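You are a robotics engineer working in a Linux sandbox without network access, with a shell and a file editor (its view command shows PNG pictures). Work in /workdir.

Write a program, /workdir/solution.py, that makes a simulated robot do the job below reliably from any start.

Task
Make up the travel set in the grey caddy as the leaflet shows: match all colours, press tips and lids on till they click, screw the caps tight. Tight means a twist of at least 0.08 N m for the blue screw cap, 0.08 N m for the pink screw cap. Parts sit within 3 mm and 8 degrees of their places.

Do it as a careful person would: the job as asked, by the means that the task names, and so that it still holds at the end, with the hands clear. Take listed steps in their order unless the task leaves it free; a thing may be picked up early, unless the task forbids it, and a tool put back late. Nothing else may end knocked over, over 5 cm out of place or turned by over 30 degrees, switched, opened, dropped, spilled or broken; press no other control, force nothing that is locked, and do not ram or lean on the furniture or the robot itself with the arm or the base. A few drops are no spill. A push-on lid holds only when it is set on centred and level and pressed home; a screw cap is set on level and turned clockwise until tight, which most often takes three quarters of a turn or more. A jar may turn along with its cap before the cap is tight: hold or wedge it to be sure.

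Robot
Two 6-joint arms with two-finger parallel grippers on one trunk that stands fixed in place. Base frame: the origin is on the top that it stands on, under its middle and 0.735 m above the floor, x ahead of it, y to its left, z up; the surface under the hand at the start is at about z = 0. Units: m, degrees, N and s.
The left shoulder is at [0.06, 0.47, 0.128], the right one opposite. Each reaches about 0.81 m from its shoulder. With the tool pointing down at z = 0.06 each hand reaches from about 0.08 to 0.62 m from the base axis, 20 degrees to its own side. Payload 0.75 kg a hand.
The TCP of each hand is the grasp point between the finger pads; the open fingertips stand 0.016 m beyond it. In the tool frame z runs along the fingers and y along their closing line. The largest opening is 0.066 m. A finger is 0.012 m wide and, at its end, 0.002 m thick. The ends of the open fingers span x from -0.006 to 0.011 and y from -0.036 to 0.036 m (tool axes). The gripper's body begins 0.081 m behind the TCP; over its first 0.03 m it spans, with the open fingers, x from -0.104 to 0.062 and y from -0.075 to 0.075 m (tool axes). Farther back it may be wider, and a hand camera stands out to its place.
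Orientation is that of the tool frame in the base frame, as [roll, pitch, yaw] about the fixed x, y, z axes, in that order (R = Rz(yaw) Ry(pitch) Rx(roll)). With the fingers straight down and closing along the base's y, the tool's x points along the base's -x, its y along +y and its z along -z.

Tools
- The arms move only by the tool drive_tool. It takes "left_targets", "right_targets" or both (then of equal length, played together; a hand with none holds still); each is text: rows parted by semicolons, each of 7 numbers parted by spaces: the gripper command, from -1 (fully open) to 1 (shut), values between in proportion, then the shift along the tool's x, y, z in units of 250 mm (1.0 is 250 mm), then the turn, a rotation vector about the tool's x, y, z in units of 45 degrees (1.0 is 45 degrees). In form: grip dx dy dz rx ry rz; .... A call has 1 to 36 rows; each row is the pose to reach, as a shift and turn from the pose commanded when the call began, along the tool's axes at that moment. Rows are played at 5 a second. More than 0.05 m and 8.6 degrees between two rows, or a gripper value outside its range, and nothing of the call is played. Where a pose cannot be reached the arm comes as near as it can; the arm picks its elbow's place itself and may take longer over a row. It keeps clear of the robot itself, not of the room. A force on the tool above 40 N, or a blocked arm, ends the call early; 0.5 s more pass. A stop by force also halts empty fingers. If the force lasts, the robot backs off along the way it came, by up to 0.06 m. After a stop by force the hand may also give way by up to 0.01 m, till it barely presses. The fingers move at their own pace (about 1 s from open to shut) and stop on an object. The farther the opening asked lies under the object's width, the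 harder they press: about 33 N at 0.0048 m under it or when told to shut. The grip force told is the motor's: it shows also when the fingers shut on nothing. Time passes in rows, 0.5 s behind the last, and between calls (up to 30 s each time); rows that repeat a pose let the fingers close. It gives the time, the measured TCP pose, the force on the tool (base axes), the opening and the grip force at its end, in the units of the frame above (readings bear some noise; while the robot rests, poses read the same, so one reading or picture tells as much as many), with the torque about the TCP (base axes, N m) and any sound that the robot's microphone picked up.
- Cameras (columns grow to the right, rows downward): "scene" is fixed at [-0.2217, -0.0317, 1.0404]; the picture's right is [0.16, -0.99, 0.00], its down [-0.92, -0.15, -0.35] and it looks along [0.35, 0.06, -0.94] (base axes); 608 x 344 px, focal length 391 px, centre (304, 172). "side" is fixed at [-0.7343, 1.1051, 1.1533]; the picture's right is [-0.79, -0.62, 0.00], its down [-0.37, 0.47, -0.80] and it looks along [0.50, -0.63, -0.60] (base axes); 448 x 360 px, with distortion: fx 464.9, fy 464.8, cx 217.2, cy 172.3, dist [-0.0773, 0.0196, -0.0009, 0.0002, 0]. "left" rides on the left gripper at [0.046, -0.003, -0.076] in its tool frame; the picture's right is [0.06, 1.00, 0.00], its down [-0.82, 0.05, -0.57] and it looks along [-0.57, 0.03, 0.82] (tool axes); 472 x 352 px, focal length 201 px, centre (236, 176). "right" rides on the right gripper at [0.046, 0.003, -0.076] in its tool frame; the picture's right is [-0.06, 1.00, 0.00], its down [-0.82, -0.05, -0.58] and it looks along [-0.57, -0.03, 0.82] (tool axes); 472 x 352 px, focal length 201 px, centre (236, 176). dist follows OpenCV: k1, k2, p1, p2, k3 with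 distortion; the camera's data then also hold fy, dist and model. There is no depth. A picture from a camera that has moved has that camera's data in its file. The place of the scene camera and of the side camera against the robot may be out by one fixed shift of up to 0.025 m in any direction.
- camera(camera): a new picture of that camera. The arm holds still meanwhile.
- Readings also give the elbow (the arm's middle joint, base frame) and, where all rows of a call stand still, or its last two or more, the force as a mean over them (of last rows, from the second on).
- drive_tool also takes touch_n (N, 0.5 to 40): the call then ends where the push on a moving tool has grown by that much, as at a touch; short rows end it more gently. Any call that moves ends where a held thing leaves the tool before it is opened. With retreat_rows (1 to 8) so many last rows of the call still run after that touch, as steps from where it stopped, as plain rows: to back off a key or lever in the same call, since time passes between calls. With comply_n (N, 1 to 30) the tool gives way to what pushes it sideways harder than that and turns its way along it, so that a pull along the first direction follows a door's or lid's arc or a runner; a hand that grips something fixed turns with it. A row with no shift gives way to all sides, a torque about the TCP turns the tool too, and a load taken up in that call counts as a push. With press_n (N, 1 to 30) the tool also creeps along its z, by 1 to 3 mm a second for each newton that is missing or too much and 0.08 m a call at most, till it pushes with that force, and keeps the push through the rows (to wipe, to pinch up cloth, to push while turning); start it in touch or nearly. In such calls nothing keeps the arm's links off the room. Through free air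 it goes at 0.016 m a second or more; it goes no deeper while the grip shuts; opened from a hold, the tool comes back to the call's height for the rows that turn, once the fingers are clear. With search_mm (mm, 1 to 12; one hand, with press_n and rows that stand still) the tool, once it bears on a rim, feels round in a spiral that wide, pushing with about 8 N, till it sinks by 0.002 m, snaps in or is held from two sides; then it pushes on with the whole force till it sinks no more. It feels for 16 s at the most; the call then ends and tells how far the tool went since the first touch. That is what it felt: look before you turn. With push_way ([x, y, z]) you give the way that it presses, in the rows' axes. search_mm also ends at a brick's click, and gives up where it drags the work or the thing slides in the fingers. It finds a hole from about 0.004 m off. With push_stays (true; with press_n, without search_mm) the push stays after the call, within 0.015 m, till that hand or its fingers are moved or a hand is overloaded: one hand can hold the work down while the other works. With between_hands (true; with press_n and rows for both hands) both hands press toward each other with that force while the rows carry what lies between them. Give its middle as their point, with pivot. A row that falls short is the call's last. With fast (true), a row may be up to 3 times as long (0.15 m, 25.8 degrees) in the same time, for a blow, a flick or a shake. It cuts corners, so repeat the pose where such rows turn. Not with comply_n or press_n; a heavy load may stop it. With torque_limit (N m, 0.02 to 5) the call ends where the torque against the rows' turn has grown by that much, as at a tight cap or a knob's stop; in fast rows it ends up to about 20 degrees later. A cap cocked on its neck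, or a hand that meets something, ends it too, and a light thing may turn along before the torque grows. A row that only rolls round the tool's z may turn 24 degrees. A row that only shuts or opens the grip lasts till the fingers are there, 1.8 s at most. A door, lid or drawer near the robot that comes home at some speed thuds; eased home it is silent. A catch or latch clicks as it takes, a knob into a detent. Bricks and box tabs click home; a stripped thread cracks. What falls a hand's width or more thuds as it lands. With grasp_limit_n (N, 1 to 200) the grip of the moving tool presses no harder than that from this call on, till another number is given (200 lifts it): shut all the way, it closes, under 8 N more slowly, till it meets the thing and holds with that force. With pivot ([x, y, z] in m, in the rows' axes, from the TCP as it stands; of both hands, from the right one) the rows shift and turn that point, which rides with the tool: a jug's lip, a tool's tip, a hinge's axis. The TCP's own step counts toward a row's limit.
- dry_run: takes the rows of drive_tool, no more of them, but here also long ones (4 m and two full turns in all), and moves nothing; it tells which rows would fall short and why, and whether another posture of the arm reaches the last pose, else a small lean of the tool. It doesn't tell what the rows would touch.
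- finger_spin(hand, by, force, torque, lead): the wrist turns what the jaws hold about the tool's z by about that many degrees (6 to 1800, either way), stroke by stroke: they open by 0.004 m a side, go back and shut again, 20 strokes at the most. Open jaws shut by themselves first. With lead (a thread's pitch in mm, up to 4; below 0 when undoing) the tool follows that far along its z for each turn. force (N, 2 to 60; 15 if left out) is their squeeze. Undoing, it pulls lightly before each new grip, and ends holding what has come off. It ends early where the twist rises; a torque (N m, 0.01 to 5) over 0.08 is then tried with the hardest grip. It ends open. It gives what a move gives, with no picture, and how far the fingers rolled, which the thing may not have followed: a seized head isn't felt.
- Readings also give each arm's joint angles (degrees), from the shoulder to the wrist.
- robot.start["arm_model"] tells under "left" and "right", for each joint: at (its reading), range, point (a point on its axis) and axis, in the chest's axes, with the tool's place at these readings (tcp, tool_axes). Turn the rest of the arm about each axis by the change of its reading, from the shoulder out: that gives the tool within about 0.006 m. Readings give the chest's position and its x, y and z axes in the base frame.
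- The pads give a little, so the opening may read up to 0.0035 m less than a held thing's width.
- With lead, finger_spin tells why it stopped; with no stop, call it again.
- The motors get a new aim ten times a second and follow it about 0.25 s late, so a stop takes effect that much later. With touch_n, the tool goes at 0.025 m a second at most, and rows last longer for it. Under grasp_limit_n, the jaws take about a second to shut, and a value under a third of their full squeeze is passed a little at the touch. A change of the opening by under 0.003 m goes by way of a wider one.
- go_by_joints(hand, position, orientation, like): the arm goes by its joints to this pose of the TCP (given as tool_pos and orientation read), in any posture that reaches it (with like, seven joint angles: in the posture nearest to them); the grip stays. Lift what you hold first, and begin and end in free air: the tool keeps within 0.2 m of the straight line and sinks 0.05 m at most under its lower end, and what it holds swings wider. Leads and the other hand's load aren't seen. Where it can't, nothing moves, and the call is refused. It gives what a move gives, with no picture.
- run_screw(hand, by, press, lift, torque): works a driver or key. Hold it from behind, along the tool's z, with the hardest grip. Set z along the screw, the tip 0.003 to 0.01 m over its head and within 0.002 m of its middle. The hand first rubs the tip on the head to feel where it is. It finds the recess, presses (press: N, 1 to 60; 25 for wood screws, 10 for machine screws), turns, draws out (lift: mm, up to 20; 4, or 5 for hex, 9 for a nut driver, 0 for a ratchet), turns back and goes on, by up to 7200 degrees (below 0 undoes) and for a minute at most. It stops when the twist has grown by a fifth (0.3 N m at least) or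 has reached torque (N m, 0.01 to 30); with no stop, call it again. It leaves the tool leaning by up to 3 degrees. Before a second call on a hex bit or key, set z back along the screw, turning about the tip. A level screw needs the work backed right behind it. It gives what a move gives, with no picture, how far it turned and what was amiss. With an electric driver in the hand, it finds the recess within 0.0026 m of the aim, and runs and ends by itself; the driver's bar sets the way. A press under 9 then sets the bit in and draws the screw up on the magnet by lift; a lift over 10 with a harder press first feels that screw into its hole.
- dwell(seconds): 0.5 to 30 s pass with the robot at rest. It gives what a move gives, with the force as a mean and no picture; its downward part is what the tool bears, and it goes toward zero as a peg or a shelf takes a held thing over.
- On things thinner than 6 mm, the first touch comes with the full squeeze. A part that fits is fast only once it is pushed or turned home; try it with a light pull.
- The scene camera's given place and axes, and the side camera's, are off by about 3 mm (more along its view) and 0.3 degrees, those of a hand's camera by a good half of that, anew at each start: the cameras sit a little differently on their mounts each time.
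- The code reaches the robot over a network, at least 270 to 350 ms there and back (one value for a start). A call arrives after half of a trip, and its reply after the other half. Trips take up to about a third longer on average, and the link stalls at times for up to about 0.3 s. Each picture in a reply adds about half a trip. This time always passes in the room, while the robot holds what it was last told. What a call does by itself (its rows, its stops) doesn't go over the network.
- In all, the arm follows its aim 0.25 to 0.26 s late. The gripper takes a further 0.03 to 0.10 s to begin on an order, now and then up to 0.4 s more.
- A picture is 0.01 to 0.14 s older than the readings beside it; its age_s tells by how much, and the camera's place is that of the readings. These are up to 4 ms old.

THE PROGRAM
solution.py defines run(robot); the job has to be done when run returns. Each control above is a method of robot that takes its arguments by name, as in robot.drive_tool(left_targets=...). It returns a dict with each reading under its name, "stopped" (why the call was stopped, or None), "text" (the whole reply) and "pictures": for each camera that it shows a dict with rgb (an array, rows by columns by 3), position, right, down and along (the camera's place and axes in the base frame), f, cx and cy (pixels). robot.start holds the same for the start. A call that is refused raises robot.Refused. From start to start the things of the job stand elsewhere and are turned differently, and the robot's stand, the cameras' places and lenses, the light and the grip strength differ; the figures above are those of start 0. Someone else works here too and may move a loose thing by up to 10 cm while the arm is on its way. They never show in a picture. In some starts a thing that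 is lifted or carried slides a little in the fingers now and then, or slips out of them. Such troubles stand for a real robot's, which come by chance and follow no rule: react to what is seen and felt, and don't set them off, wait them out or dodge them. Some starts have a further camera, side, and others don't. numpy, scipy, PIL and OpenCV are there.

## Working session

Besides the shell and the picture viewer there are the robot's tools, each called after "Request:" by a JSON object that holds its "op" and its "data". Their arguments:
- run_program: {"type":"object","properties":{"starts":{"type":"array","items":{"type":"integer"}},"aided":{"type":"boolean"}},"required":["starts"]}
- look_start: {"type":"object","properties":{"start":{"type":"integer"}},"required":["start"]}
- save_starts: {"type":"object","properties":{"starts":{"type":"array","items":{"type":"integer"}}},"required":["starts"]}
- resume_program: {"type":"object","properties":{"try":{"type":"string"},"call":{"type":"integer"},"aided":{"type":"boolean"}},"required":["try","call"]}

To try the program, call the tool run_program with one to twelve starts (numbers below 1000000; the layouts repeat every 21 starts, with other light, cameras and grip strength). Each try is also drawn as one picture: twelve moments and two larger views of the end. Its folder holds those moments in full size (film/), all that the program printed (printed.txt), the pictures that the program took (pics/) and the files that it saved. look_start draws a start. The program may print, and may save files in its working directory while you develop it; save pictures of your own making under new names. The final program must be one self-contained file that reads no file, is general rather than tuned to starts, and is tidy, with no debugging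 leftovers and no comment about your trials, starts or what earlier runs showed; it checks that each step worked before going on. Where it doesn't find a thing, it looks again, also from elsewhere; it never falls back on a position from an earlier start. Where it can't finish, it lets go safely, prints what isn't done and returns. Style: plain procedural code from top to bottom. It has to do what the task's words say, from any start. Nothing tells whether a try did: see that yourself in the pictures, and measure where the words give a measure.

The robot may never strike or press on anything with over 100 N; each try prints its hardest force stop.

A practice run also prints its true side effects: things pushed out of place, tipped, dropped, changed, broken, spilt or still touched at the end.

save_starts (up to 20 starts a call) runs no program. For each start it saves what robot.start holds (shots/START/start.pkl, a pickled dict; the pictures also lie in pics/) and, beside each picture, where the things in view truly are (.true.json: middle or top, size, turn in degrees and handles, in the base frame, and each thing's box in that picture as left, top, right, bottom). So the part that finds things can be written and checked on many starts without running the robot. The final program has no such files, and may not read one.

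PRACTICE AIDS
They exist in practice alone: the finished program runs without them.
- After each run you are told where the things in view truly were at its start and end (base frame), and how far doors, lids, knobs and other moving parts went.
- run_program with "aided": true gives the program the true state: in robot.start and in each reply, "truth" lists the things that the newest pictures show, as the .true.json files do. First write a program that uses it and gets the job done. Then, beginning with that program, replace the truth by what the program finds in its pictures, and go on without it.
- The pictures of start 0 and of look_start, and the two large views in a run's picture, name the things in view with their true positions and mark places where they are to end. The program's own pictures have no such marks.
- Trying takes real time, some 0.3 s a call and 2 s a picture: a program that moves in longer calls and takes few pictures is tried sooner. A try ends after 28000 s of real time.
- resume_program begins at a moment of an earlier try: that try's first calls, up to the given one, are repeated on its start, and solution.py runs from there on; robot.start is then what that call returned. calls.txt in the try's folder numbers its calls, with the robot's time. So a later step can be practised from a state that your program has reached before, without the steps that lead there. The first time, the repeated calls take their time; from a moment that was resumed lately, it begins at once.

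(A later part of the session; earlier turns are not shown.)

```bash
cd /workdir && wc -l src/*.py && cat build.sh && cat /tmp/ed.py && ls runs | tail -12
```

```text
   161 src/1_geom.py
   193 src/2_shapes.py
   306 src/3_move.py
   208 src/4_see.py
   367 src/5_find.py
   183 src/6_plan.py
   634 src/7_handle.py
   159 src/9_run.py
  2211 total
#!/bin/bash
# usage: build.sh [extra files]  -> solution.py
cd /workdir; cat src/[0-9]_*.py "$@" > solution.py; python -m py_compile solution.py && wc -l solution.py
import sys
def sub(f,old,new,n=1):
    p='/workdir/src/'+f;s=open(p).read()
    assert s.count(old)==n,(f,s.count(old),old[:60])
    open(p,'w').write(s.replace(old,new))
def between(f,a,b,new):
    p='/workdir/src/'+f;s=open(p).read()
    assert s.count(a)==1,(f,a,s.count(a));i=s.index(a);j=s.index(b,i+1)
    open(p,'w').write(s[:i]+new+s[j:])
019_start2
019_start3
020_start1
020_start2
020_start5
020_start6
021_start10
021_start2
021_start4
021_start5
021_start6
021_start7
```

```bash
cd /workdir && cat src/1_geom.py src/3_move.py
```

```text
"""Makes up the lens travel set in its caddy.

Poses are 4 x 4 matrices in the base frame, in metres; the tables of shapes are in millimetres.
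"""
import cv2
import numpy as np
from scipy.optimize import least_squares
from scipy.spatial.transform import Rotation

MM = 0.001
DEG = np.pi / 180
X, Y, Z = 0, 1, 2
UP = np.array([0, 0, 1.0])


# ---------------------------------------------------------------- poses

def pose(rotation=np.eye(3), position=(0, 0, 0)):
    rotation, position = np.asarray(rotation, float), np.asarray(position, float)
    result = np.zeros(np.broadcast_shapes(rotation.shape[:-2], position.shape[:-1]) + (4, 4))
    result[..., :3, :3] = rotation
    result[..., :3, 3] = position
    result[..., 3, 3] = 1
    return result


def shift(x=0, y=0, z=0):
    return pose(position=np.stack(np.broadcast_arrays(x, y, z), -1))


def turn(axis, angle):
    result = pose(position=np.zeros(np.shape(angle) + (3,)))
    i, j = (axis + 1) % 3, (axis + 2) % 3
    result[..., i, i] = result[..., j, j] = np.cos(angle)
    result[..., j, i] = np.sin(angle)
    result[..., i, j] = -np.sin(angle)
    return result


def inverse(frame):
    back = np.swapaxes(frame[..., :3, :3], -1, -2)
    return pose(back, -(back @ frame[..., :3, 3:])[..., 0])


def rotated(frame, vectors):
    return np.asarray(vectors, float) @ np.swapaxes(frame[..., :3, :3], -1, -2)


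def mapped(frame, points):
    origin = frame[..., :3, 3]
    return rotated(frame, points) + (origin if np.ndim(points) == 1 else origin[..., None, :])


def nudged(frame, step):
    """The frame shifted by step[:3] and turned about its origin by step[3:], in the outer axes."""
    step = np.asarray(step, float)
    spin = Rotation.from_rotvec(step[..., 3:].reshape(-1, 3)).as_matrix().reshape(step.shape[:-1] + (3, 3))
    return pose(spin @ frame[..., :3, :3], frame[..., :3, 3] + step[..., :3])


def offset(frame, base):
    """The step that nudges base into frame."""
    spin = Rotation.from_matrix(frame[:3, :3] @ base[:3, :3].T).as_rotvec()
    return np.r_[frame[:3, 3] - base[:3, 3], spin]


def length(vectors):
    return np.linalg.norm(vectors, axis=-1)


def unit(vectors):
    return vectors / (length(vectors)[..., None] + 1e-12)


def lean(frame):
    return np.arccos(np.clip(frame[..., 2, 2], -1, 1))


def heading(frame):
    return np.arctan2(frame[..., 1, 0] - frame[..., 0, 1], frame[..., 0, 0] + frame[..., 1, 1])


def raised(frame, height):
    return shift(z=height) @ frame


def upright(frame):
    return pose(position=frame[:3, 3]) @ turn(Z, heading(frame))


def pointing_down(x, y, z, yaw, pitch=0, roll=0):
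    return shift(x, y, z) @ turn(Z, yaw * DEG) @ turn(Y, pitch * DEG) @ turn(X, roll * DEG) @ turn(Y, np.pi)


# ---------------------------------------------------------------- arms

HANDS = ('left', 'right')
SIDE = {'left': 1.0, 'right': -1.0}
SHOULDER = {hand: np.array([0.06, 0.47 * SIDE[hand], 0.128]) for hand in HANDS}
ELBOW, FOREARM, HAND_LENGTH = (0.05955, 0.3), 0.3, 0.1998
JOINT_RANGE = np.array([[-170, -95, 14, -120, 10, -171], [170, 66, 172, 120, 123, 171]]) * DEG
TOOL_SKEW = -0.0008


def links(hand, q):
    """Frames of the upper arm, forearm, forearm end, wrist and tool."""
    q, sense = np.asarray(q, float), -SIDE[hand]
    upper = shift(*SHOULDER[hand]) @ turn(Z, sense * q[..., 0]) @ turn(Y, q[..., 1])
    fore = upper @ shift(ELBOW[0], 0, ELBOW[1]) @ turn(Y, q[..., 2])
    end = fore @ shift(z=FOREARM) @ turn(Z, sense * q[..., 3])
    wrist = end @ turn(Y, q[..., 4])
    tool = wrist @ turn(Z, sense * (q[..., 5] - TOOL_SKEW)) @ shift(z=HAND_LENGTH) @ turn(Y, TOOL_SKEW)
    return upper, fore, end, wrist, tool


def forward(hand, q):
    return links(hand, q)[4]


def backward(hand, tool):
    """Joint angles for a tool pose; NaN where it is out of reach."""
    sense = -SIDE[hand]
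    wrist = tool @ turn(Y, -TOOL_SKEW) @ shift(z=-HAND_LENGTH)
    at = wrist[..., :3, 3] - SHOULDER[hand]
    bearing, radius = np.arctan2(at[..., 1], at[..., 0]), length(at[..., :2])
    upper, crook = np.hypot(*ELBOW), np.arctan2(*ELBOW)
    cosine = (length(at) ** 2 - upper ** 2 - FOREARM ** 2) / (2 * upper * FOREARM)
    bend = np.arccos(np.where(abs(cosine) <= 1, cosine, np.nan))
    q1 = np.arctan2(radius, at[..., 2]) - np.arctan2(FOREARM * np.sin(bend), upper + FOREARM * cosine) - crook
    rest = inverse(turn(Z, bearing) @ turn(Y, q1 + bend + crook)) @ wrist
    return np.stack([sense * bearing, q1, bend + crook, sense * np.arctan2(rest[..., 1, 2], rest[..., 0, 2]),
                     lean(rest), sense * np.arctan2(rest[..., 2, 1], -rest[..., 2, 0]) + TOOL_SKEW], -1)


def within_range(q, spare=0.0):
    return np.all((q >= JOINT_RANGE[0] + spare) & (q <= JOINT_RANGE[1] - spare), -1)


def joint_axes(hand, q):
    """Axis of each joint and a point on it."""
    upper, fore, end, wrist, _ = links(hand, q)
    sense = -SIDE[hand]
    axes = [np.broadcast_to([0, 0, sense], upper.shape[:-2] + (3,)), upper[..., :3, 1], fore[..., :3, 1],
            sense * fore[..., :3, 2], wrist[..., :3, 1], sense * wrist[..., :3, 2]]
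    return np.stack(axes, -2), np.stack([f[..., :3, 3] for f in (upper, upper, fore, end, end, end)], -2)


def jacobian(hand, q, point):
    axes, origins = joint_axes(hand, q)
    return np.vstack([np.cross(axes, point - origins).T, axes.T])


def weight_torques(hand, q):
    upper, fore, _, wrist, tool = links(hand, q)
    axes, origins = joint_axes(hand, q)
    torques = np.zeros(np.shape(q))
    for mass, frame, centre, last in ((0.8, upper, (0.04, 0, 0.204), 1), (0.74, fore, (0, 0, 0.18), 2),
                                      (0.12, wrist, (0, 0, 0.045), 4), (0.68, tool, (-0.02, 0, -0.1), 5)):
        moments = np.cross(mapped(frame, centre)[..., None, :] - origins, [0, 0, -9.81 * mass])
        torques += (moments * axes).sum(-1) * (np.arange(6) <= last)
    return torques


# ---------------------------------------------------------------- moving

OPEN = 0.066
# The fingers and what they hold cross the table above this height, clear of any part.
SAFE_HEIGHT = 0.105
STIFFNESS = np.array([43, 250, 230, 10, 55, 10.0])
FRICTION_BAND = np.array([0.3, 0.6, 0.38, 0.12, 0.12, 0.4]) * DEG
FLEX = np.array([0, -0.01, -0.06, -0.17, -0.17, 0]) * DEG

# Per hand: q (joints as read), aim (joints as commanded), width, error and flex (true joints less those read),
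# base (the arm's shift on its stand), mount (the camera on the tool), part (what it holds) and hold (that part's pose in the tool frame).
arms = {}
session = {}


class Trouble(Exception):
    """A step cannot go on as planned."""


def true_joints(hand, q):
    return q + arms[hand]['error'] + arms[hand]['flex'] * weight_torques(hand, q)


def tool_pose(hand, q=None):
    return arms[hand]['base'] @ forward(hand, true_joints(hand, arms[hand]['q'] if q is None else q))


def joints_for(hand, tool):
    """The readings at which the tool truly has this pose."""
    q = backward(hand, inverse(arms[hand]['base']) @ tool) - arms[hand]['error']
    return q - arms[hand]['flex'] * weight_torques(hand, q)


def read_pose(reply, hand):
    return pose(Rotation.from_euler('xyz', reply[hand + '_orientation'], degrees=True).as_matrix(), reply[hand + '_tool_pos'])


def listen(reply):
    """The tip or lid at work is fast when it is heard to snap, and has come out again when it is heard to pop."""
    heard = ''.join(line for line in reply['text'].splitlines() if line.startswith('heard'))
    name = session['work'].replace('cap', 'tip')
    if 'snap' in heard and kind(name) in SNAPPING:
        session['fast'].add(name)
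    if 'pop' in heard and name in session['fast']:
        session['fast'].remove(name)
        status[name] = 'lost' if status[name] == 'done' else status[name]
    return reply


def note(reply):
    for hand in HANDS:
        arm = arms[hand]
        q = backward(hand, read_pose(reply, hand))
        coarse = np.delete(reply[hand + '_joint angles'], 2) * DEG
        arm['q'] = q if (abs(q - coarse) < 2 * DEG).all() else coarse
        arm['width'], arm['push'] = reply[hand + '_grip_width'], reply[hand + '_ft_force'][Z]
        arm['twist'] = -read_pose(reply, hand)[:3, Z] @ reply[hand + '_torque']
        arm['sure'] &= not reply['stopped']
        if arm['part']:
            place[arm['part']] = tool_pose(hand) @ arm['hold']
    return listen(reply)


def resting_aim(hand, q, way):
    """The command that brings the soft joints to rest at q when they come along the given way."""
    sag = (np.array([0, -0.7, 0.55, 0, 0, 0]) + [0, 0.235, 0, 0, 0, 0] * weight_torques(hand, q)) * DEG
    return q - sag + arms[hand]['bias'] + FRICTION_BAND * np.clip(way / (0.03 * DEG), -1, 1)


def renew_aim(hand):
    """Rows count from the commanded pose; where that is not surely known, it is set anew."""
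    arm = arms[hand]
    arm['bias'] = np.zeros(6)
    arm['aim'] = resting_aim(hand, arm['q'], 0)
    tool = forward(hand, arm['aim'])
    try:
        note(session['robot'].go_by_joints(hand=hand, position=tool[:3, 3].tolist(), like=np.insert(arm['q'] / DEG, 2, 0).tolist(),
                                           orientation=Rotation.from_matrix(tool[:3, :3]).as_euler('xyz', degrees=True).tolist()))
        arm['sure'] = True
    except session['robot'].Refused:
        pass


def as_rows(hand, start, aims, openings):
    steps = inverse(forward(hand, start)) @ forward(hand, aims)
    grips = np.clip(1 - 2 * np.broadcast_to(openings, len(aims)) / OPEN, -1, 1)
    rows = np.c_[grips, steps[:, :3, 3] / 0.25, Rotation.from_matrix(steps[:, :3, :3]).as_rotvec(degrees=True) / 45]
    return ';'.join(' '.join('%.6f' % value for value in row) for row in rows)


def holding(hand):
    return arms[hand]['width'] > 0.4 * arms[hand]['grip']


def play(hand, aims, opening=None, fast=False):
    """Drives the hand through these commands, one a row where the steps allow it."""
    arm = arms[hand]
    if opening is not None:
        arm['opening'] = opening
    if not within_range(np.array(aims), -2 * DEG).all() or abs(np.diff([arm['aim'], *aims], axis=0)).max() > 60 * DEG:
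        raise Trouble('the %s arm cannot reach there' % hand)
    stride, swing = (0.13, 24 * DEG) if fast else (0.04, 8.2 * DEG)
    rows = []
    for last, aim in zip([arm['aim'], *aims], aims):
        step = offset(forward(hand, aim), forward(hand, last))
        rows += list(np.linspace(last, aim, 2 + int(max(length(step[:3]) / stride, length(step[3:]) / swing)))[1:])
    for first in range(0, len(rows), 36):
        batch = np.array(rows[first:first + 36])
        try:
            reply = note(session['robot'].drive_tool(**{hand + '_targets': as_rows(hand, arm['aim'], batch, arm['opening'])}, fast=fast))
        except session['robot'].Refused as refusal:
            raise Trouble('the %s arm refused a move: %s' % (hand, refusal))
        arm['aim'] = batch[-1]
        if reply['stopped'] or 'out of reach' in reply['text']:
            arm.update(aim=resting_aim(hand, arm['q'], 0), sure=False)
            raise Trouble('the %s arm was stopped: %s' % (hand, reply['stopped'] or 'out of reach'))
        if arm['part'] and not holding(hand):
            raise Trouble('the %s has slipped out' % arm['part'])


def stay(hand, opening=None):
    play(hand, [arms[hand]['aim']], opening)


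def rows_along(hand, corners, stride, swing):
    """Commands along straight joint moves, with the tool's steps under stride and swing, easing into each corner."""
    aims = []
    for a, b in zip(corners, corners[1:]):
        share = np.linspace(0, 1, 41)
        tools = forward(hand, a + (b - a) * share[:, None])
        turns = Rotation.from_matrix(np.swapaxes(tools[:-1, :3, :3], 1, 2) @ tools[1:, :3, :3]).magnitude()
        effort = np.maximum(length(np.diff(tools[:, :3, 3], axis=0)) / stride, turns / swing)
        effort = np.r_[0, np.cumsum(np.maximum(effort, abs(b - a).max() / 40 / (1.5 * swing)) + 1e-9)]
        count = int(np.ceil(effort[-1] + 0.2))
        marks = np.r_[np.arange(1, count + 1) / count * max(effort[-1] - 0.2, 0.8 * effort[-1]), effort[-1]]
        aims += list(a + (b - a) * np.interp(marks, effort, share)[:, None])
    return aims


def body_balls(hand, q, opening):
    """Centres and radii of balls that fill the arm at these joint angles; the fingers' come first."""
    upper, fore, _, _, tool = links(hand, q)
    finger = FINGER_BALLS + [0, opening / 2, 0, 0]
    groups = ((tool, np.vstack([finger, finger * [1, -1, 1, 1], HAND_BALLS])), (fore, FORE_BALLS), (upper, UPPER_BALLS))
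    return (np.concatenate([mapped(frame, balls[:, :3]) for frame, balls in groups], -2),
            np.concatenate([balls[:, 3] for _, balls in groups]))


def other_hand(hand):
    return HANDS[1 - HANDS.index(hand)]


def clearance(hand, q, opening, things, load=None, limit=0.03):
    """Least gap, up to the limit, that the arm and its load (name, pose in the tool) leave to the things at each row of q."""
    q = np.atleast_2d(q)
    centres, radii = body_balls(hand, true_joints(hand, q), opening)
    centres, small = centres + arms[hand]['base'][:3, 3], radii < 0.02
    others = {name: frame for name, frame in things.items() if name != hand + ' base'}
    gaps = [distance(centres[:, group], others, limit + radii[group].max()) - radii[group] for group in (small, ~small)]
    if load:
        gaps.append(distance(mapped(tool_pose(hand, q) @ load[1], SHAPES[load[0]]['hull']), others, limit))
    return np.minimum(np.hstack(gaps).min(1), limit)


def self_clearance(hand, q, opening, other_q, limit=0.03):
    """The same for the arm's own base and upper arm and for the other arm, which the robot shuns by its own readings."""
    centres, radii = body_balls(hand, np.atleast_2d(q), opening)
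    far_centres, far_radii = body_balls(other_hand(hand), other_q, OPEN)
    own, on_hand = hand + ' base', 2 * len(FINGER_BALLS) + len(HAND_BALLS)
    big, far_big, bulk = radii > 0.007, far_radii > 0.007, slice(on_hand - len(HAND_BALLS), on_hand - 2)
    gaps = [distance(centres[:, :on_hand], {own: place[own]}, limit + 0.045) - radii[:on_hand] + 0.003,
            (length(centres[:, big, None] - far_centres[far_big]) - far_radii[far_big]).min(-1) - radii[big] - 0.02,
            (length(centres[:, bulk, None] - centres[:, None, -len(UPPER_BALLS):]) - UPPER_BALLS[:, 3]).min(-1) - radii[bulk]]
    return np.minimum(np.hstack(gaps).min(1), limit)


def load_of(hand):
    return (arms[hand]['part'], arms[hand]['hold']) if arms[hand]['part'] else None


def plan_path(hand, start, goal, opening):
    """Corners of a free way in joint space, or None."""
    load, things, other_q = load_of(hand), all_but(arms[hand]['part']), arms[other_hand(hand)]['q']
    ends = np.array([start, goal])
    end_points = tool_pose(hand, ends)[:, :3, 3]

    def gaps(q):
        return np.array([clearance(hand, q, opening, things, load), self_clearance(hand, q, opening, other_q),
                         clearance(hand, q, opening, {'table': shift(z=SAFE_HEIGHT - 0.03)}, load)])

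    end_gaps = gaps(ends)
    if end_gaps[:2, 1].min() < 0:
        return None

    def free(a, b, margin):
        count = int(np.ceil((abs(b - a) * [0.5, 0.55, 0.45, 0.25, 0.25, 0.12]).sum() / 0.015)) + 1
        q = np.linspace(a, b, count + 1)
        away = length(tool_pose(hand, q)[:, None, :3, 3] - end_points)
        return (gaps(q) >= np.minimum(margin, (end_gaps[:, None] - 0.003 + 0.12 * away).min(-1))).all()

    def lifted(q, rise, back=0.0):
        tool = tool_pose(hand, q)
        inward = unit(SHOULDER[hand] - tool[:3, 3]) * [1, 1, 0]
        return joints_for(hand, shift(*(inward * back + [0, 0, rise])) @ tool)

    if free(start, goal, 0.025):
        return [start, goal]
    middle = (start + goal) / 2
    routes = [[lifted(middle, rise, back)] for rise, back in ((0.05, 0), (0.1, 0.03), (0.08, 0.1))]
    for height, back in ((0.13, 0), (0.17, 0.02), (0.22, 0.05)):
        first, last = ([lifted(q, height - point[Z], back)] * (point[Z] < height).item() for q, point in zip(ends, end_points))
        routes += [first + last, first + [lifted(middle, height - tool_pose(hand, middle)[Z, 3], 0.1)] + last]
    rng = np.random.default_rng(0)
    for _ in range(80):
        first, last = ([lifted(q, rng.uniform(0.03, 0.14), rng.uniform(0, 0.06))] * rng.integers(2) for q in ends)
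        via = start + (goal - start) * rng.uniform(0, 1, 6) + rng.normal(0, 10 * DEG, 6) * [1, 1, 1, 0, 1, 1]
        routes.append(first + [lifted(via, rng.uniform(0.14, 0.26) - tool_pose(hand, via)[Z, 3], rng.uniform(0, 0.14))] + last)
    for margin, some in ((0.02, routes[:20]), (0.01, routes)):
        for vias in some:
            corners = [start] + vias + [goal]
            if vias and within_range(np.array(vias)).all() and all(free(a, b, margin) for a, b in zip(corners, corners[1:])):
                return corners
    return None


def travel(hand, goal, opening=None):
    """Goes to these joint readings by a free way."""
    arm = arms[hand]
    if not arm['sure']:
        renew_aim(hand)
    width = arm['width'] if opening is None else max(opening, arm['width'])
    corners = plan_path(hand, arm['q'], goal, width) if within_range(goal) else None
    if corners is None:
        raise Trouble('there is no free way for the %s arm' % hand)
    arm['bias'] = np.zeros(6)
    aims = [arm['aim']] + [resting_aim(hand, b, b - a) for a, b in zip(corners, corners[1:])]
    play(hand, rows_along(hand, aims, 0.06 if arm['part'] else 0.075, 19 * DEG) + aims[-1:], opening, fast=True)
    arm['sure'] &= bool((abs(arm['q'] - goal) < 2.5 * DEG).all())


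def follow(hand, q, opening=None, free=True):
    """Takes the joints through these readings; in free air it learns from where they come to rest."""
    arm = arms[hand]
    start = arm['q']
    ways = np.diff(np.vstack([start, q]), axis=0) * len(q)
    aims = list(resting_aim(hand, q, ways))
    arm['target'] = q[-1]
    play(hand, aims + aims[-1:], opening)
    if free:
        moved = (abs(ways[-1]) > 0.03 * DEG) & (abs(q[-1] - arm['q']) < 1.5 * DEG)
        arm['bias'] = arm['bias'] + 0.55 * moved * (q[-1] - arm['q'])


def glide(hand, goal, speed=0.06, opening=None, free=True):
    """Moves the tool straight to the goal."""
    start = tool_pose(hand)
    step = offset(goal, start)
    count = int(np.ceil(max(length(step[:3]) / (0.2 * speed), length(step[3:]) / (5 * DEG), 1)))
    q = joints_for(hand, nudged(start, step * np.linspace(0, 1, count + 1)[:, None]))
    follow(hand, arms[hand]['q'] + q[1:] - q[0], opening, free)


def touching(hand):
    return arms[hand]['push'] > 4.5


def trim(hand, goal, point, tolerance, tries=4):
    """Brings a point that rides with the tool (in the tool frame) close to its place at the goal."""
    for _ in range(tries):
        tool = tool_pose(hand)
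        miss = mapped(goal, point) - mapped(tool, point)
        dbg('    trim', miss / MM, offset(goal, tool)[3:] / DEG)
        if length(miss * [1, 1, 0.7]) < tolerance and length(offset(goal, tool)[3:]) < 1.3 * DEG or touching(hand):
            break
        glide(hand, goal, 0.04)


def give(hand, frame, force):
    """How far the soft joints let the frame, which rides with the tool, yield to a force."""
    slopes = jacobian(hand, arms[hand]['q'], frame[:3, 3])
    return slopes @ (slopes[:3].T @ force / STIFFNESS)


def bear(hand, frame, force, rows):
    """Takes the held part toward this pose, and so far beyond that it pushes there with the force."""
    arm = arms[hand]
    q = joints_for(hand, frame @ inverse(arm['hold']))
    q = q + jacobian(hand, arm['q'], frame[:3, 3])[:3].T @ force / STIFFNESS
    aims = resting_aim(hand, np.linspace(arm['target'], q, rows + 1)[[*range(1, rows + 1), rows]], 3 * (q - arm['target']) / rows)
    arm['target'] = q
    play(hand, aims)


def home(hand):
    return joints_for(hand, pointing_down(0.27, 0.40 * SIDE[hand], 0.2, -20 * SIDE[hand]))


def parked(hand):
    return length(tool_pose(hand)[:3, 3] - tool_pose(hand, home(hand))[:3, 3]) < 0.05


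def park(hand):
    if not parked(hand):
        travel(hand, home(hand))
```

```bash
cd /workdir && cat src/2_shapes.py src/4_see.py
```

```text
# ---------------------------------------------------------------- shapes

# How an edge shows: the mix of red, green and blue that is higher on its inner side (none: any step in brightness).
EDGE_MIX = {'blue': (-1, 0, 1), 'pink': (0.8, -1.2, 0.4), 'green': (-0.7, 1.2, -0.5), 'yellow': (0.5, 0.6, -1.1),
            'wood': (1, 0, -1), 'white': (0.3, 0.3, 0.4), 'dark': (-0.35, -0.35, -0.35), 'any': (0, 0, 0)}


def piece(profile, colour=None, core=(0, 0), at=(0, 0), marks=None, solid=True, hull=True):
    """A body swept round a rounded rectangle, whose straight sides have the half lengths core.

    The profile lists (corner radius, height[, share of the core]), outward along the bottom, up, and inward over
    the top. Its outline shows in colour; marks tells how the rims at some points of the profile show.
    """
    profile = np.array([(*point, 1)[:3] for point in profile], float)
    marks = marks or {}
    blocks = [(*at, *np.multiply(core, max(a[2], b[2]) if a[2] == b[2] else (a[2] + b[2]) / 2), a[0], b[0], a[1], b[1])
              for a, b in zip(profile, profile[1:]) if solid and b[1] > a[1]]
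    if not colour and not marks:
        return {'blocks': np.reshape(blocks, (-1, 8)) * MM}
    spacing = max(3.0, max(core) / 9)
    rings, ring_marks = [], []
    for k, (a, b) in enumerate(zip(profile, profile[1:])):
        span = np.hypot(b[0] - a[0] + (b[2] - a[2]) * max(core), b[1] - a[1])
        cuts = int(np.ceil(span / spacing)) if colour else 1
        rings += [a + (b - a) * i / cuts for i in range(cuts)]
        ring_marks += [marks.get(k, '')] + [''] * (cuts - 1)
    rings = np.array(rings + [profile[-1]])
    arc = 4 if max(core) else 8 if profile[:, 0].max() > 4.5 else 4
    anchors, rays = [], []
    for quarter, signs in enumerate(((1, 1), (-1, 1), (-1, -1), (1, -1))):
        corner, following = np.multiply(core, signs), np.multiply(core, (-signs[1], signs[0]))
        cuts = int(np.ceil(length(following - corner) / spacing))
        anchors += [corner] * arc + [corner + (following - corner) * i / cuts for i in range(cuts)]
        rays += [(quarter + i / arc) * np.pi / 2 for i in range(arc)] + [(quarter + 1) * np.pi / 2] * cuts
    rays = np.stack([np.cos(rays), np.sin(rays), np.zeros(len(rays))], -1)
    grid = np.c_[anchors, np.zeros(len(rays))] * rings[:, 2, None, None] + rays * rings[:, 0, None, None] * (1 + 0.2 / arc ** 2)
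    grid = (grid + np.c_[np.tile(at, (len(rings), 1)), rings[:, 1]][:, None]) * MM
    ahead = np.roll(grid, -1, 1)
    areas = np.cross(ahead[1:] - grid[:-1], grid[1:] - ahead[:-1]) / 2
    normals = unit(areas)
    count, outlined = len(rays), bool(colour and hull)
    rim_mix = np.repeat(np.array([EDGE_MIX[mark or colour or 'any'] for mark in ring_marks[1:]], float)[:, None], count, 1)
    rim_convex = (normals[:-1] * unit(grid[2:] - grid[1:-1])).sum(-1) < -0.02
    rim_rule = np.where(np.array(ring_marks[1:])[:, None] != '', 2, rim_convex * outlined)
    before = np.roll(normals, 1, 1)
    side_rule = ((before * unit((ahead - grid)[1:] + (ahead - grid)[:-1])).sum(-1) < -0.02) * outlined
    rims = [(grid + ahead)[1:-1] / 2, (ahead - grid)[1:-1], normals[:-1], normals[1:],
            np.broadcast_to(rays, rim_mix.shape), rim_mix, rim_rule[..., None]]
    sides = [(grid[1:] + grid[:-1]) / 2, grid[1:] - grid[:-1], normals, before, normals,
             np.broadcast_to(EDGE_MIX[colour or 'any'], normals.shape), side_rule[..., None]]
    edges = np.vstack([np.concatenate(columns, -1).reshape(-1, 19) for columns in (rims, sides)])
    edges = edges[(edges[:, 18] > 0) & (length(edges[:, 3:6]) > 1e-5)]
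    skin = np.concatenate([(grid[1:] + grid[:-1] + ahead[1:] + ahead[:-1]) / 4, areas], -1).reshape(-1, 6)
    return {'blocks': np.reshape(blocks, (-1, 8)) * MM, 'edges': edges, 'colour': colour, 'points': grid.reshape(-1, 3),
            'skin': skin[length(skin[:, 3:]) > 1e-9]}


def slab(width, depth, bottom, top, radius=0.5, at=(0, 0), **looks):
    return piece([(0, bottom, 0), (radius, bottom), (radius, top), (0, top, 0)],
                 core=(width / 2 - radius, depth / 2 - radius), at=at, **looks)


def post(radius, bottom, top, at=(0, 0), **looks):
    return slab(2 * radius, 2 * radius, bottom, top, radius, at, **looks)


def patch(width, depth, radius, height, at, mark):
    """A painted patch, or the mouth of a pocket, on a level face."""
    return piece([(radius + 0.4, height), (radius, height), (radius - 0.4, height)],
                 core=(width / 2 - radius, depth / 2 - radius), at=at, marks={1: mark}, solid=False)


def shape(*pieces):
    """Blocks (what is solid), edges (what a fit follows), skin (what shows in its colour) and hull (outermost points) of a thing."""
    blocks = np.vstack([p['blocks'] for p in pieces])
    reach = blocks[:, 2:4] + blocks[:, 4:6].max(1, keepdims=True)
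    low = np.r_[(blocks[:, :2] - reach).min(0), blocks[:, 6].min()]
    high = np.r_[(blocks[:, :2] + reach).max(0), blocks[:, 7].max()]
    result = {'blocks': blocks, 'centre': (low + high) / 2, 'half': (high - low) / 2,
              'edges': np.vstack([p.get('edges', np.zeros((0, 19))) for p in pieces])}
    for coloured in (p for p in pieces if p.get('colour') not in (None, 'any')):
        total = np.cumsum(length(coloured['skin'][:, 3:]))
        picks = coloured['skin'][np.searchsorted(total, np.sort(np.arange(1, 241) * 0.6180339 % 1) * total[-1])]
        points = np.vstack([p['points'] for p in pieces if 'points' in p])
        extremes = (points @ np.random.default_rng(0).normal(0, 1, (3, 200))).argmax(0)
        result.update(colour=coloured['colour'], skin=np.c_[picks[:, :3], unit(picks[:, 3:]) * total[-1] / len(picks)],
                      hull=np.vstack([points[np.unique(extremes)], picks[::5, :3]]))
    return result


CADDY_TOP, BOARD_TOP = 28, 8
POCKETS = {'blue bottle': (-56, 24), 'pink bottle': (-2, 24), 'case': (-29, -26), 'mirror': (52, 26),
           'applicator': (52, -24)}
DOTS = {'blue': (-56, 45, 4), 'pink': (-2, 45, 4), 'white': (-71, -26, 3.5), 'green': (13, -26, 3.5)}
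WELLS = {'green lid': (18, 0), 'white lid': (-18, 0)}
RING = [(11.9, 8), (11.8, 8), (11.8, 17), (10, 17), (10, 8), (9.9, 8)]

SHAPES = {
    'table': shape(slab(3000, 3000, -100, 0)),
    'wall': shape(slab(3000, 200, 0, 1500)),
    'mast foot': shape(post(52, 0, 36), post(43, 36, 75), post(30, 75, 112)),
    'mast': shape(post(26, 0, 490), post(95, 520, 690, (75, 0))),
    'left base': shape(slab(228, 216, 0, 84, 97, (-3, 0)), post(53, 84, 165), slab(220, 190, 0, 84, 70, (-90, 0))),
    'leaflet': shape(slab(424, 304, -160, 0, at=(0, 150), marks={2: 'any'}),
                     slab(112, 69, -0.1, 0, 5, at=(102, 49.5), colour='dark')),
    'caddy': shape(slab(170, 104, 0, CADDY_TOP, 8, marks={2: 'any'}),
                   patch(26.7, 26.7, 2, CADDY_TOP, POCKETS['blue bottle'], 'dark'),
                   patch(26.7, 26.7, 2, CADDY_TOP, POCKETS['pink bottle'], 'dark'),
                   patch(71, 33, 2, CADDY_TOP, POCKETS['case'], 'dark'),
                   patch(48.8, 4.7, 1, CADDY_TOP, POCKETS['mirror'], 'dark'),
                   patch(13, 13, 6.5, CADDY_TOP, POCKETS['applicator'], 'dark'),
                   *[patch(2 * r, 2 * r, r, CADDY_TOP, (x, y), colour) for colour, (x, y, r) in DOTS.items()]),
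    'left board': shape(slab(190, 200, 0, BOARD_TOP, colour='wood'), post(9, 8, 20, (0, 65)),
                        post(9, 8, 14, (0, 0)), post(9, 8, 14, (0, -65))),
    'right board': shape(slab(170, 200, 0, BOARD_TOP, colour='wood'), slab(52, 16, 8, 22, at=(0, 66)),
                         slab(10, 25, 8, 13, at=(8, -64)), slab(10, 25, 8, 13, at=(-36, -64))),
    'case': shape(slab(70, 32, 0, 8, 6, marks={2: 'white'}), piece(RING, 'green', at=WELLS['green lid'], marks={1: 'green', 4: 'pink'}),
                  piece(RING, at=WELLS['white lid'], marks={2: 'white', 3: 'dark'})),
    'green lid': shape(post(14.5, 0, 11.5, colour='green')),
    'white lid': shape(post(14.5, 0, 11.5, colour='any', marks={2: 'white'}), piece([(14.5, 11.5), (0, 11.5)], 'white', hull=False)),
    'mirror': shape(slab(48, 4, 0, 58, colour='dark')),
    'applicator': shape(piece([(0, 0), (5.95, 0), (5.95, 43.2), (2.8, 50), (2.8, 55), (5.6, 60), (0, 60)], 'yellow')),
}
SHAPES['right base'] = SHAPES['left base']
for _colour in ('blue', 'pink'):
    SHAPES[_colour + ' bottle'] = shape(
        piece([(0, 0, 0), (3.9, 0), (4.9, 1), (4.9, 46.3), (7.8, 54, 0), (7.8, 66, 0), (4.6, 66, 0), (4.6, 62, 0)], _colour,
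              core=(8, 8), marks={6: 'dark'}))
    SHAPES[_colour + ' tip'] = shape(
        piece([(0, 0), (3.6, 0), (4.3, 1), (4.3, 7), (7.4, 7), (7.4, 9.5), (5.2, 9.5), (4.6, 17.5), (1.6, 24), (0, 24)], _colour))
    SHAPES[_colour + ' cap'] = shape(piece([(8.1, 3), (8.1, 0), (11.4, 0), (11.4, 30.7), (0, 30.7)], _colour, marks={1: 'dark'}))

FURNITURE = {
    'table': pose(), 'wall': shift(0, -0.695, 0), 'mast foot': pose(), 'mast': shift(0, 0, 0.105) @ turn(Y, -19 * DEG),
    'left base': shift(*SHOULDER['left'][:2], 0), 'right base': shift(*SHOULDER['right'][:2], 0),
}
LEAFLET_PANEL = shift(0, -0.0965, 0) @ turn(X, 62 * DEG)

# Where things stand now.
place = {}


def depth_outside(name, frame, points):
    """Signed distance of the points from a thing's blocks."""
    blocks = SHAPES[name]['blocks']
    local = mapped(inverse(frame), points)[..., None, :]
    dx, dy = (abs(local[..., k] - blocks[:, k]) - blocks[:, 2 + k] for k in (X, Y))
    up = np.clip((local[..., Z] - blocks[:, 6]) / (blocks[:, 7] - blocks[:, 6]), 0, 1)
    side = np.hypot(np.maximum(dx, 0), np.maximum(dy, 0)) + np.minimum(np.maximum(dx, dy), 0)
    side -= blocks[:, 4] + (blocks[:, 5] - blocks[:, 4]) * up
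    dz = np.maximum(blocks[:, 6] - local[..., Z], local[..., Z] - blocks[:, 7])
    return (np.hypot(np.maximum(side, 0), np.maximum(dz, 0)) + np.minimum(np.maximum(side, dz), 0)).min(-1)


def distance(points, things, limit):
    """Distance of the points from the nearest of the things, up to the limit."""
    flat = points.reshape(-1, 3)
    result = np.full(len(flat), limit)
    low, high = flat.min(0, initial=9), flat.max(0, initial=-9)
    for name, frame in things.items():
        middle = mapped(frame, SHAPES[name]['centre'])
        half = abs(frame[:3, :3]) @ SHAPES[name]['half'] + limit
        if (middle - half > high).any() or (middle + half < low).any():
            continue
        near = np.flatnonzero(abs(flat[:, Z] - middle[Z]) < half[Z])
        near = near[(abs(flat[near, Y] - middle[Y]) < half[Y]) & (abs(flat[near, X] - middle[X]) < half[X])]
        result[near] = np.minimum(result[near], depth_outside(name, frame, flat[near]))
    return result.reshape(points.shape[:-1])


def all_but(*names):
    return {name: frame for name, frame in place.items() if name not in names}


def finger_balls():
    """Balls (x, y beyond the pad, z, radius) that fill one finger."""
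    balls = [(x, 20, -70, 14) for x in (-9, 9)]
    for back in (1, 4, 8, 13, 20, 28, 38, 50, 61):
        inner, outer = 0.09 * back, np.interp(back, (0, 10, 31, 50, 66), (2, 6.5, 15, 19, 21))
        radius = (outer - inner) / 2
        balls += [(x, inner + radius, 16 - back, radius)
                  for x in np.linspace(-2.5 - 0.36 * back + radius, 7.5 + 0.38 * back - radius, 4)]
    return np.array(balls) * MM


FINGER_BALLS = finger_balls()
HAND_BALLS = np.array([(x, y, -92, 16) for x in (-9, 9) for y in (-63, -42, -21, 0, 21, 42, 63)]
                      + [(x, y, z, 23) for x, z in ((-86, -116), (-66, -126)) for y in (-9, 9)]
                      + [(48, 0, -78, 16), (-42, 0, -130, 18), (-6, 0, -120, 36), (0, 0, -160, 40), (0, 0, -200, 42)]) * MM
UPPER_BALLS = np.array([(0, 0, z, 32) for z in (80, 130, 180, 230)] + [(x, y, 298, 42) for x in (10, 60) for y in (-24, 24)]) * MM
FORE_BALLS = np.array([(0, 0, z, 42) for z in (50, 100, 150, 200, 250)]) * MM


# ---------------------------------------------------------------- seeing

# A finger's outline as its hand's camera sees it: x, y beyond the pad, z.
FINGER_OUTLINE = np.array([(-1.2, 0, 15.5), (7.2, 0, 15.5), (7.2, 2, 15.5), (25.5, 19, -36), (32, 90, -49), (-13, 90, -62),
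                           (-13, 8, -64), (-24, 7.5, -56), (-25, 6.7, -51)]) * MM
# Hue (degrees), its tolerance, and the least and greatest saturation of each colour.
TINTS = {'blue': (213, 22, 0.3, 1.2), 'pink': (329, 38, 0.17, 1.2), 'green': (143, 34, 0.2, 1.2),
         'yellow': (53, 11, 0.52, 1.2), 'wood': (36, 16, 0.18, 0.62)}
RAY_STEPS = np.r_[1:10, np.geomspace(10.5, 260, 24)] * MM


def camera_pose(picture):
    u, _, v = np.linalg.svd(np.array([picture['right'], picture['down'], picture['along']], float).T)
    return pose(u @ v, picture['position'])


def camera_of(view):
    return tool_pose(view['hand'], view['q']) @ arms[view['hand']]['mount']


def pixels(view, local):
    return local[..., :2] / np.maximum(local[..., 2:], 1e-3) * view['focal'] + view['middle']


def sample(image, at, outside=0, method=cv2.INTER_LINEAR):
    """The image's values at these pixels."""
    flat = np.clip(at, -99, 9999).reshape(-1, 2).astype(np.float32)
    padded = np.vstack([flat, np.zeros((-len(flat) % 512 + 512, 2), np.float32)]).reshape(-1, 512, 2)
    values = cv2.remap(image, padded, None, method, borderValue=(outside,) * 4)
    return values.reshape(-1, *image.shape[2:])[:len(flat)].reshape(at.shape[:-1] + image.shape[2:])


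def prepare(view):
    """Works out all that follows from the picture and the present calibration."""
    arm = arms[view['hand']]
    view['camera'] = camera_of(view)
    view['tool'] = tool_pose(view['hand'], view['q'])
    view['rgb'] = np.minimum(view['raw'] * arm['balance'], 255).astype(np.float32)
    fingers = np.zeros(view['rgb'].shape[:2], np.uint8)
    for side in (1, -1):
        outline = (FINGER_OUTLINE + [0, view['width'] / 2, 0]) * [1, side, 1]
        cv2.fillPoly(fingers, [np.round(pixels(view, mapped(inverse(arm['mount']), outline))).astype(np.int32)], 1)
    rim = cv2.dilate(fingers, np.ones((19, 19), np.uint8)) * (view['raw'].max(2) < 70)
    view['fingers'] = cv2.dilate(np.maximum(cv2.erode(fingers, np.ones((3, 3), np.uint8)), rim), np.ones((3, 3), np.uint8))
    view['tones'] = {}
    return view


def joints_in_picture(view):
    """The joint readings at the moment of the picture; the arm may have crept since its last reply."""
    arm = arms[view['hand']]
    if 'camera shift' not in arm:
        return view['q']
    return backward(view['hand'], inverse(arm['camera shift']) @ view['given'] @ inverse(arm['given mount']))


def look(hand):
    picture = listen(session['robot'].camera(camera=hand))['pictures'][hand]
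    arm = arms[hand]
    view = {'hand': hand, 'q': arm['q'], 'given': camera_pose(picture), 'width': arm['width'], 'raw': picture['rgb'],
            'focal': picture['f'], 'middle': np.array([picture['cx'], picture['cy']]) - 0.5}
    view['q'] = arm['q'] = joints_in_picture(view)
    if arm['part']:
        place[arm['part']] = tool_pose(hand) @ arm['hold']
    return prepare(view)


def learn_mount(hand, views):
    """A picture gives its camera's place as tool pose, mount and one fixed shift; this finds the last two."""
    views = [view for view in views if view['hand'] == hand]
    tools, cameras = forward(hand, np.array([view['q'] for view in views])), np.array([view['given'] for view in views])
    matrix = np.vstack([np.c_[tool[:3, :3], np.eye(3)] for tool in tools] + [np.c_[np.zeros((3, 3)), 0.1 * np.eye(3)]])
    values = np.linalg.lstsq(matrix, np.r_[(cameras - tools)[:, :3, 3].ravel(), 0, 0, 0], rcond=None)[0]
    mount = pose(Rotation.from_matrix((inverse(tools) @ cameras)[:, :3, :3]).mean().as_matrix(), values[:3])
    arms[hand].update({'mount': mount, 'given mount': mount, 'camera shift': shift(*values[3:])})
    for view in views:
        view['q'] = joints_in_picture(view)


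def tone(view, colour):
    """For each pixel: up to 1 where it has this colour, down to -1 where it has not."""
    if colour not in view['tones']:
        smooth = cv2.GaussianBlur(view['rgb'], (0, 0), 0.6)
        hue, saturation, value = cv2.split(cv2.cvtColor(smooth, cv2.COLOR_RGB2HSV))
        if colour in TINTS:
            middle, spread, least, most = TINTS[colour]
            terms = [(spread - abs((hue - middle + 180) % 360 - 180)) / 5, (saturation - least) / 0.06,
                     (most - saturation) / 0.06, (value - 35) / 15]
        else:
            grey = (view['fingers'] == 0) & (saturation < 0.15) & (value > 80)
            grey = (grey & (value > 0.75 * np.median(np.r_[value[grey], 190]))).astype(np.float32)
            warm = np.log(value + 10) + 1.5 * (smooth[..., 0] - smooth[..., 2]) / (value + 10) * (colour == 'white')
            small = [cv2.GaussianBlur(image[::4, ::4], (0, 0), 8) for image in (grey * warm + 0.0053, grey + 0.001)]
            lighter = warm - cv2.resize(small[0] / small[1], value.shape[::-1])
            terms = {'white': [np.maximum((lighter - 0.1) / 0.15, np.minimum((value - 245) / 10, 0.1)), (0.17 - saturation) / 0.04],
                     'dark': [(-0.45 - lighter) / 0.12, (0.45 - saturation) / 0.1]}[colour]
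        view['tones'][colour] = np.clip(np.min(terms, 0), -1, 1).astype(np.float32)
    return view['tones'][colour]


def behind_fingers(view, points, at):
    between = abs(mapped(inverse(view['tool']), points)[..., Y]) < view['width'] / 2 + 0.002
    covered = sample(view['fingers'], at, 2, cv2.INTER_NEAREST)
    return (covered == 2) | ((covered == 1) & ~between)


def hidden(view, points, things):
    """Whether one of the things stands between each point and the camera."""
    sight = view['camera'][:3, 3] - points
    steps = np.minimum(RAY_STEPS, length(sight)[:, None])
    return (distance(points[:, None] + unit(sight)[:, None] * steps[..., None], things, 0.0) < -0.4 * MM).any(1)


def edges_in_view(name, frame, view, things):
    """The edges of a thing that should show: points on it, pixels, outward normals, colour mixes and weights."""
    edges = SHAPES[name]['edges']
    sight = mapped(inverse(frame), view['camera'][:3, 3]) - edges[:, :3]
    first, second = ((edges[:, k:k + 3] * sight).sum(1) > 0 for k in (6, 9))
    edges = edges[np.where(edges[:, 18] == 2, first | second, first != second)]
    outward = np.where(edges[:, 18:] == 2, edges[:, 12:15], unit(edges[:, 6:9] + edges[:, 9:12]))
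    seen = inverse(view['camera']) @ frame
    at, ahead, out = (pixels(view, mapped(seen, edges[:, :3] + step)) for step in (0, edges[:, 3:6], outward * 1e-4))
    normals = unit((ahead - at)[:, ::-1] * [1, -1])
    normals *= np.where((normals * (out - at)).sum(1) < 0, -1, 1)[:, None]
    points = mapped(frame, edges[:, :3])
    keep = mapped(seen, edges[:, :3])[:, Z] > 0.02
    for step in (-2.5, 2.5):
        keep &= ~behind_fingers(view, points, at + step * normals)
    keep[keep] = ~hidden(view, points[keep], {**things, name: frame})
    return edges[keep, :3], at[keep], normals[keep], edges[keep, 15:18], np.minimum(length(ahead - at)[keep] / 2, 1.5)


def find_edges(view, at, normals, mixes, reach):
    """How far along its normal each edge truly lies, and how distinct it is there."""
    steps = np.arange(-reach - 1.5, reach + 1.6, 0.5)
    line = at[:, None] + steps[:, None] * normals[:, None]
    along = normals[:, None, ::-1] * [0.7, -0.7]
    colours = sum(sample(view['rgb'], line + k * along, 0, cv2.INTER_CUBIC) for k in (-1, 0, 1)) / 3
    drops = (2 * (colours[:, 1:-3] - colours[:, 3:-1]) + colours[:, :-4] - colours[:, 4:]) / 4
    slope = np.where(mixes.any(1)[:, None], (drops * mixes[:, None]).sum(2), abs(drops.mean(2)))
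    before, peak, after = slope[:, :-2], slope[:, 1:-1], slope[:, 2:]
    steps = steps[3:-3]
    merit = np.sqrt(np.clip(peak - 3, 0, 40)) * np.exp(-(steps / reach) ** 2) * (peak >= before) * (peak >= after)
    best = np.arange(len(at)), merit.argmax(1)
    fine = 0.25 * (before[best] - after[best]) / np.minimum(before[best] - 2 * peak[best] + after[best], -1e-6)
    return steps[best[1]] + np.clip(fine, -0.5, 0.5), np.clip(peak[best] / 14, 0, 1) * (merit[best] > 0)


def ring_tones(view, face, radii, things):
    """Log brightness along rings on a round face that looks along its z (a row for each), and how well the view shows them."""
    sight = mapped(inverse(face), view['camera'][:3, 3])
    ring = rotated(turn(Z, np.arange(0, 360, 15) * DEG), [MM, 0, 0])
    points = mapped(face, np.vstack([ring * radius + 0.5 * MM * UP for radius in radii]))
    at = pixels(view, mapped(inverse(view['camera']), points))
    shown = (~behind_fingers(view, points, at) & ~hidden(view, points, things)).reshape(len(radii), -1).all(0)
    tones = np.log(sample(view['rgb'], at).max(1) + 10).reshape(len(radii), -1)
    if shown.mean() < 0.6:
        return tones, 0
    return tones[:, shown], max(unit(sight)[Z] - 0.35, 0) * (0.1 / length(sight)) ** 2


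def edge_on(name, frame, view):
    """Whether the thing is the mirror and the camera stands in its plane, so that nothing within that plane can be judged."""
    return name == 'mirror' and abs(mapped(inverse(frame), view['camera'][:3, 3])[Y]) < 0.03


def fit(name, expected, views, spread, pivot=None, start=None, reaches=(5, 3, 2, 1.5), things=None, riders=()):
    """Fits a thing, together with these riders, to the edges in the views.

    It may move from the expected pose by about spread: mm along and degrees about the axes of pivot. Gives the
    pose, the share of its edges that were found, their number, and what they tell about the move.
    """
    pivot = pose(position=expected[:3, 3]) if pivot is None else pivot
    things = all_but(name) if things is None else things
    stiffness = np.diag(1 / (np.array(spread) * [MM, MM, MM, DEG, DEG, DEG]) ** 2)
    home_pose = inverse(pivot) @ expected
    move = pose() if start is None else inverse(pivot) @ start @ inverse(home_pose)
    members = {name: home_pose, **{rider: home_pose @ inverse(place[name]) @ place[rider] for rider in riders}}
    for reach in reaches:
        found = []
        for view in views:
            for member, frame in members.items():
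                points, at, normals, mixes, sizes = edges_in_view(member, pivot @ move @ frame, view, things)
                along, strength = find_edges(view, at, normals, mixes, reach)
                found.append((view, mapped(frame, points), at + along[:, None] * normals, normals, sizes, strength))
        for _ in range(3):
            information, pull, matched, total = np.zeros((6, 6)), np.zeros(6), 0.0, 1e-6
            for view, points, at, normals, sizes, strength in found:
                seen = inverse(view['camera']) @ pivot
                levers = rotated(move, points)
                local = mapped(seen, levers + move[:3, 3])
                misses = ((pixels(view, local) - at) * normals).sum(1)
                slopes = np.c_[normals, -(normals * local[:, :2]).sum(1) / local[:, 2]] * view['focal'] / local[:, 2:]
                slopes = slopes @ seen[:3, :3]
                rows = np.c_[slopes, np.cross(levers, slopes)]
                if edge_on(name, expected, view):
                    across = np.outer(home_pose[:3, Y], home_pose[:3, Y])
                    rows = np.c_[rows[:, :3] @ across, rows[:, 3:] - rows[:, 3:] @ across]
                weights = sizes * strength / (1 + (misses / (0.3 * reach)) ** 2) / 0.5 ** 2
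                information += rows.T @ (rows * weights[:, None])
                pull += rows.T @ (weights * misses)
                matched += (sizes * (strength > 0.3) * (abs(misses) < 0.8)).sum()
                total += sizes.sum()
            move = nudged(move, -np.linalg.solve(information + stiffness, pull + stiffness @ offset(move, pose())))
    return {'pose': pivot @ move @ home_pose, 'share': matched / total, 'count': matched, 'total': total, 'information': information,
            'move': offset(move, pose()) / [MM, MM, MM, DEG, DEG, DEG]}
```

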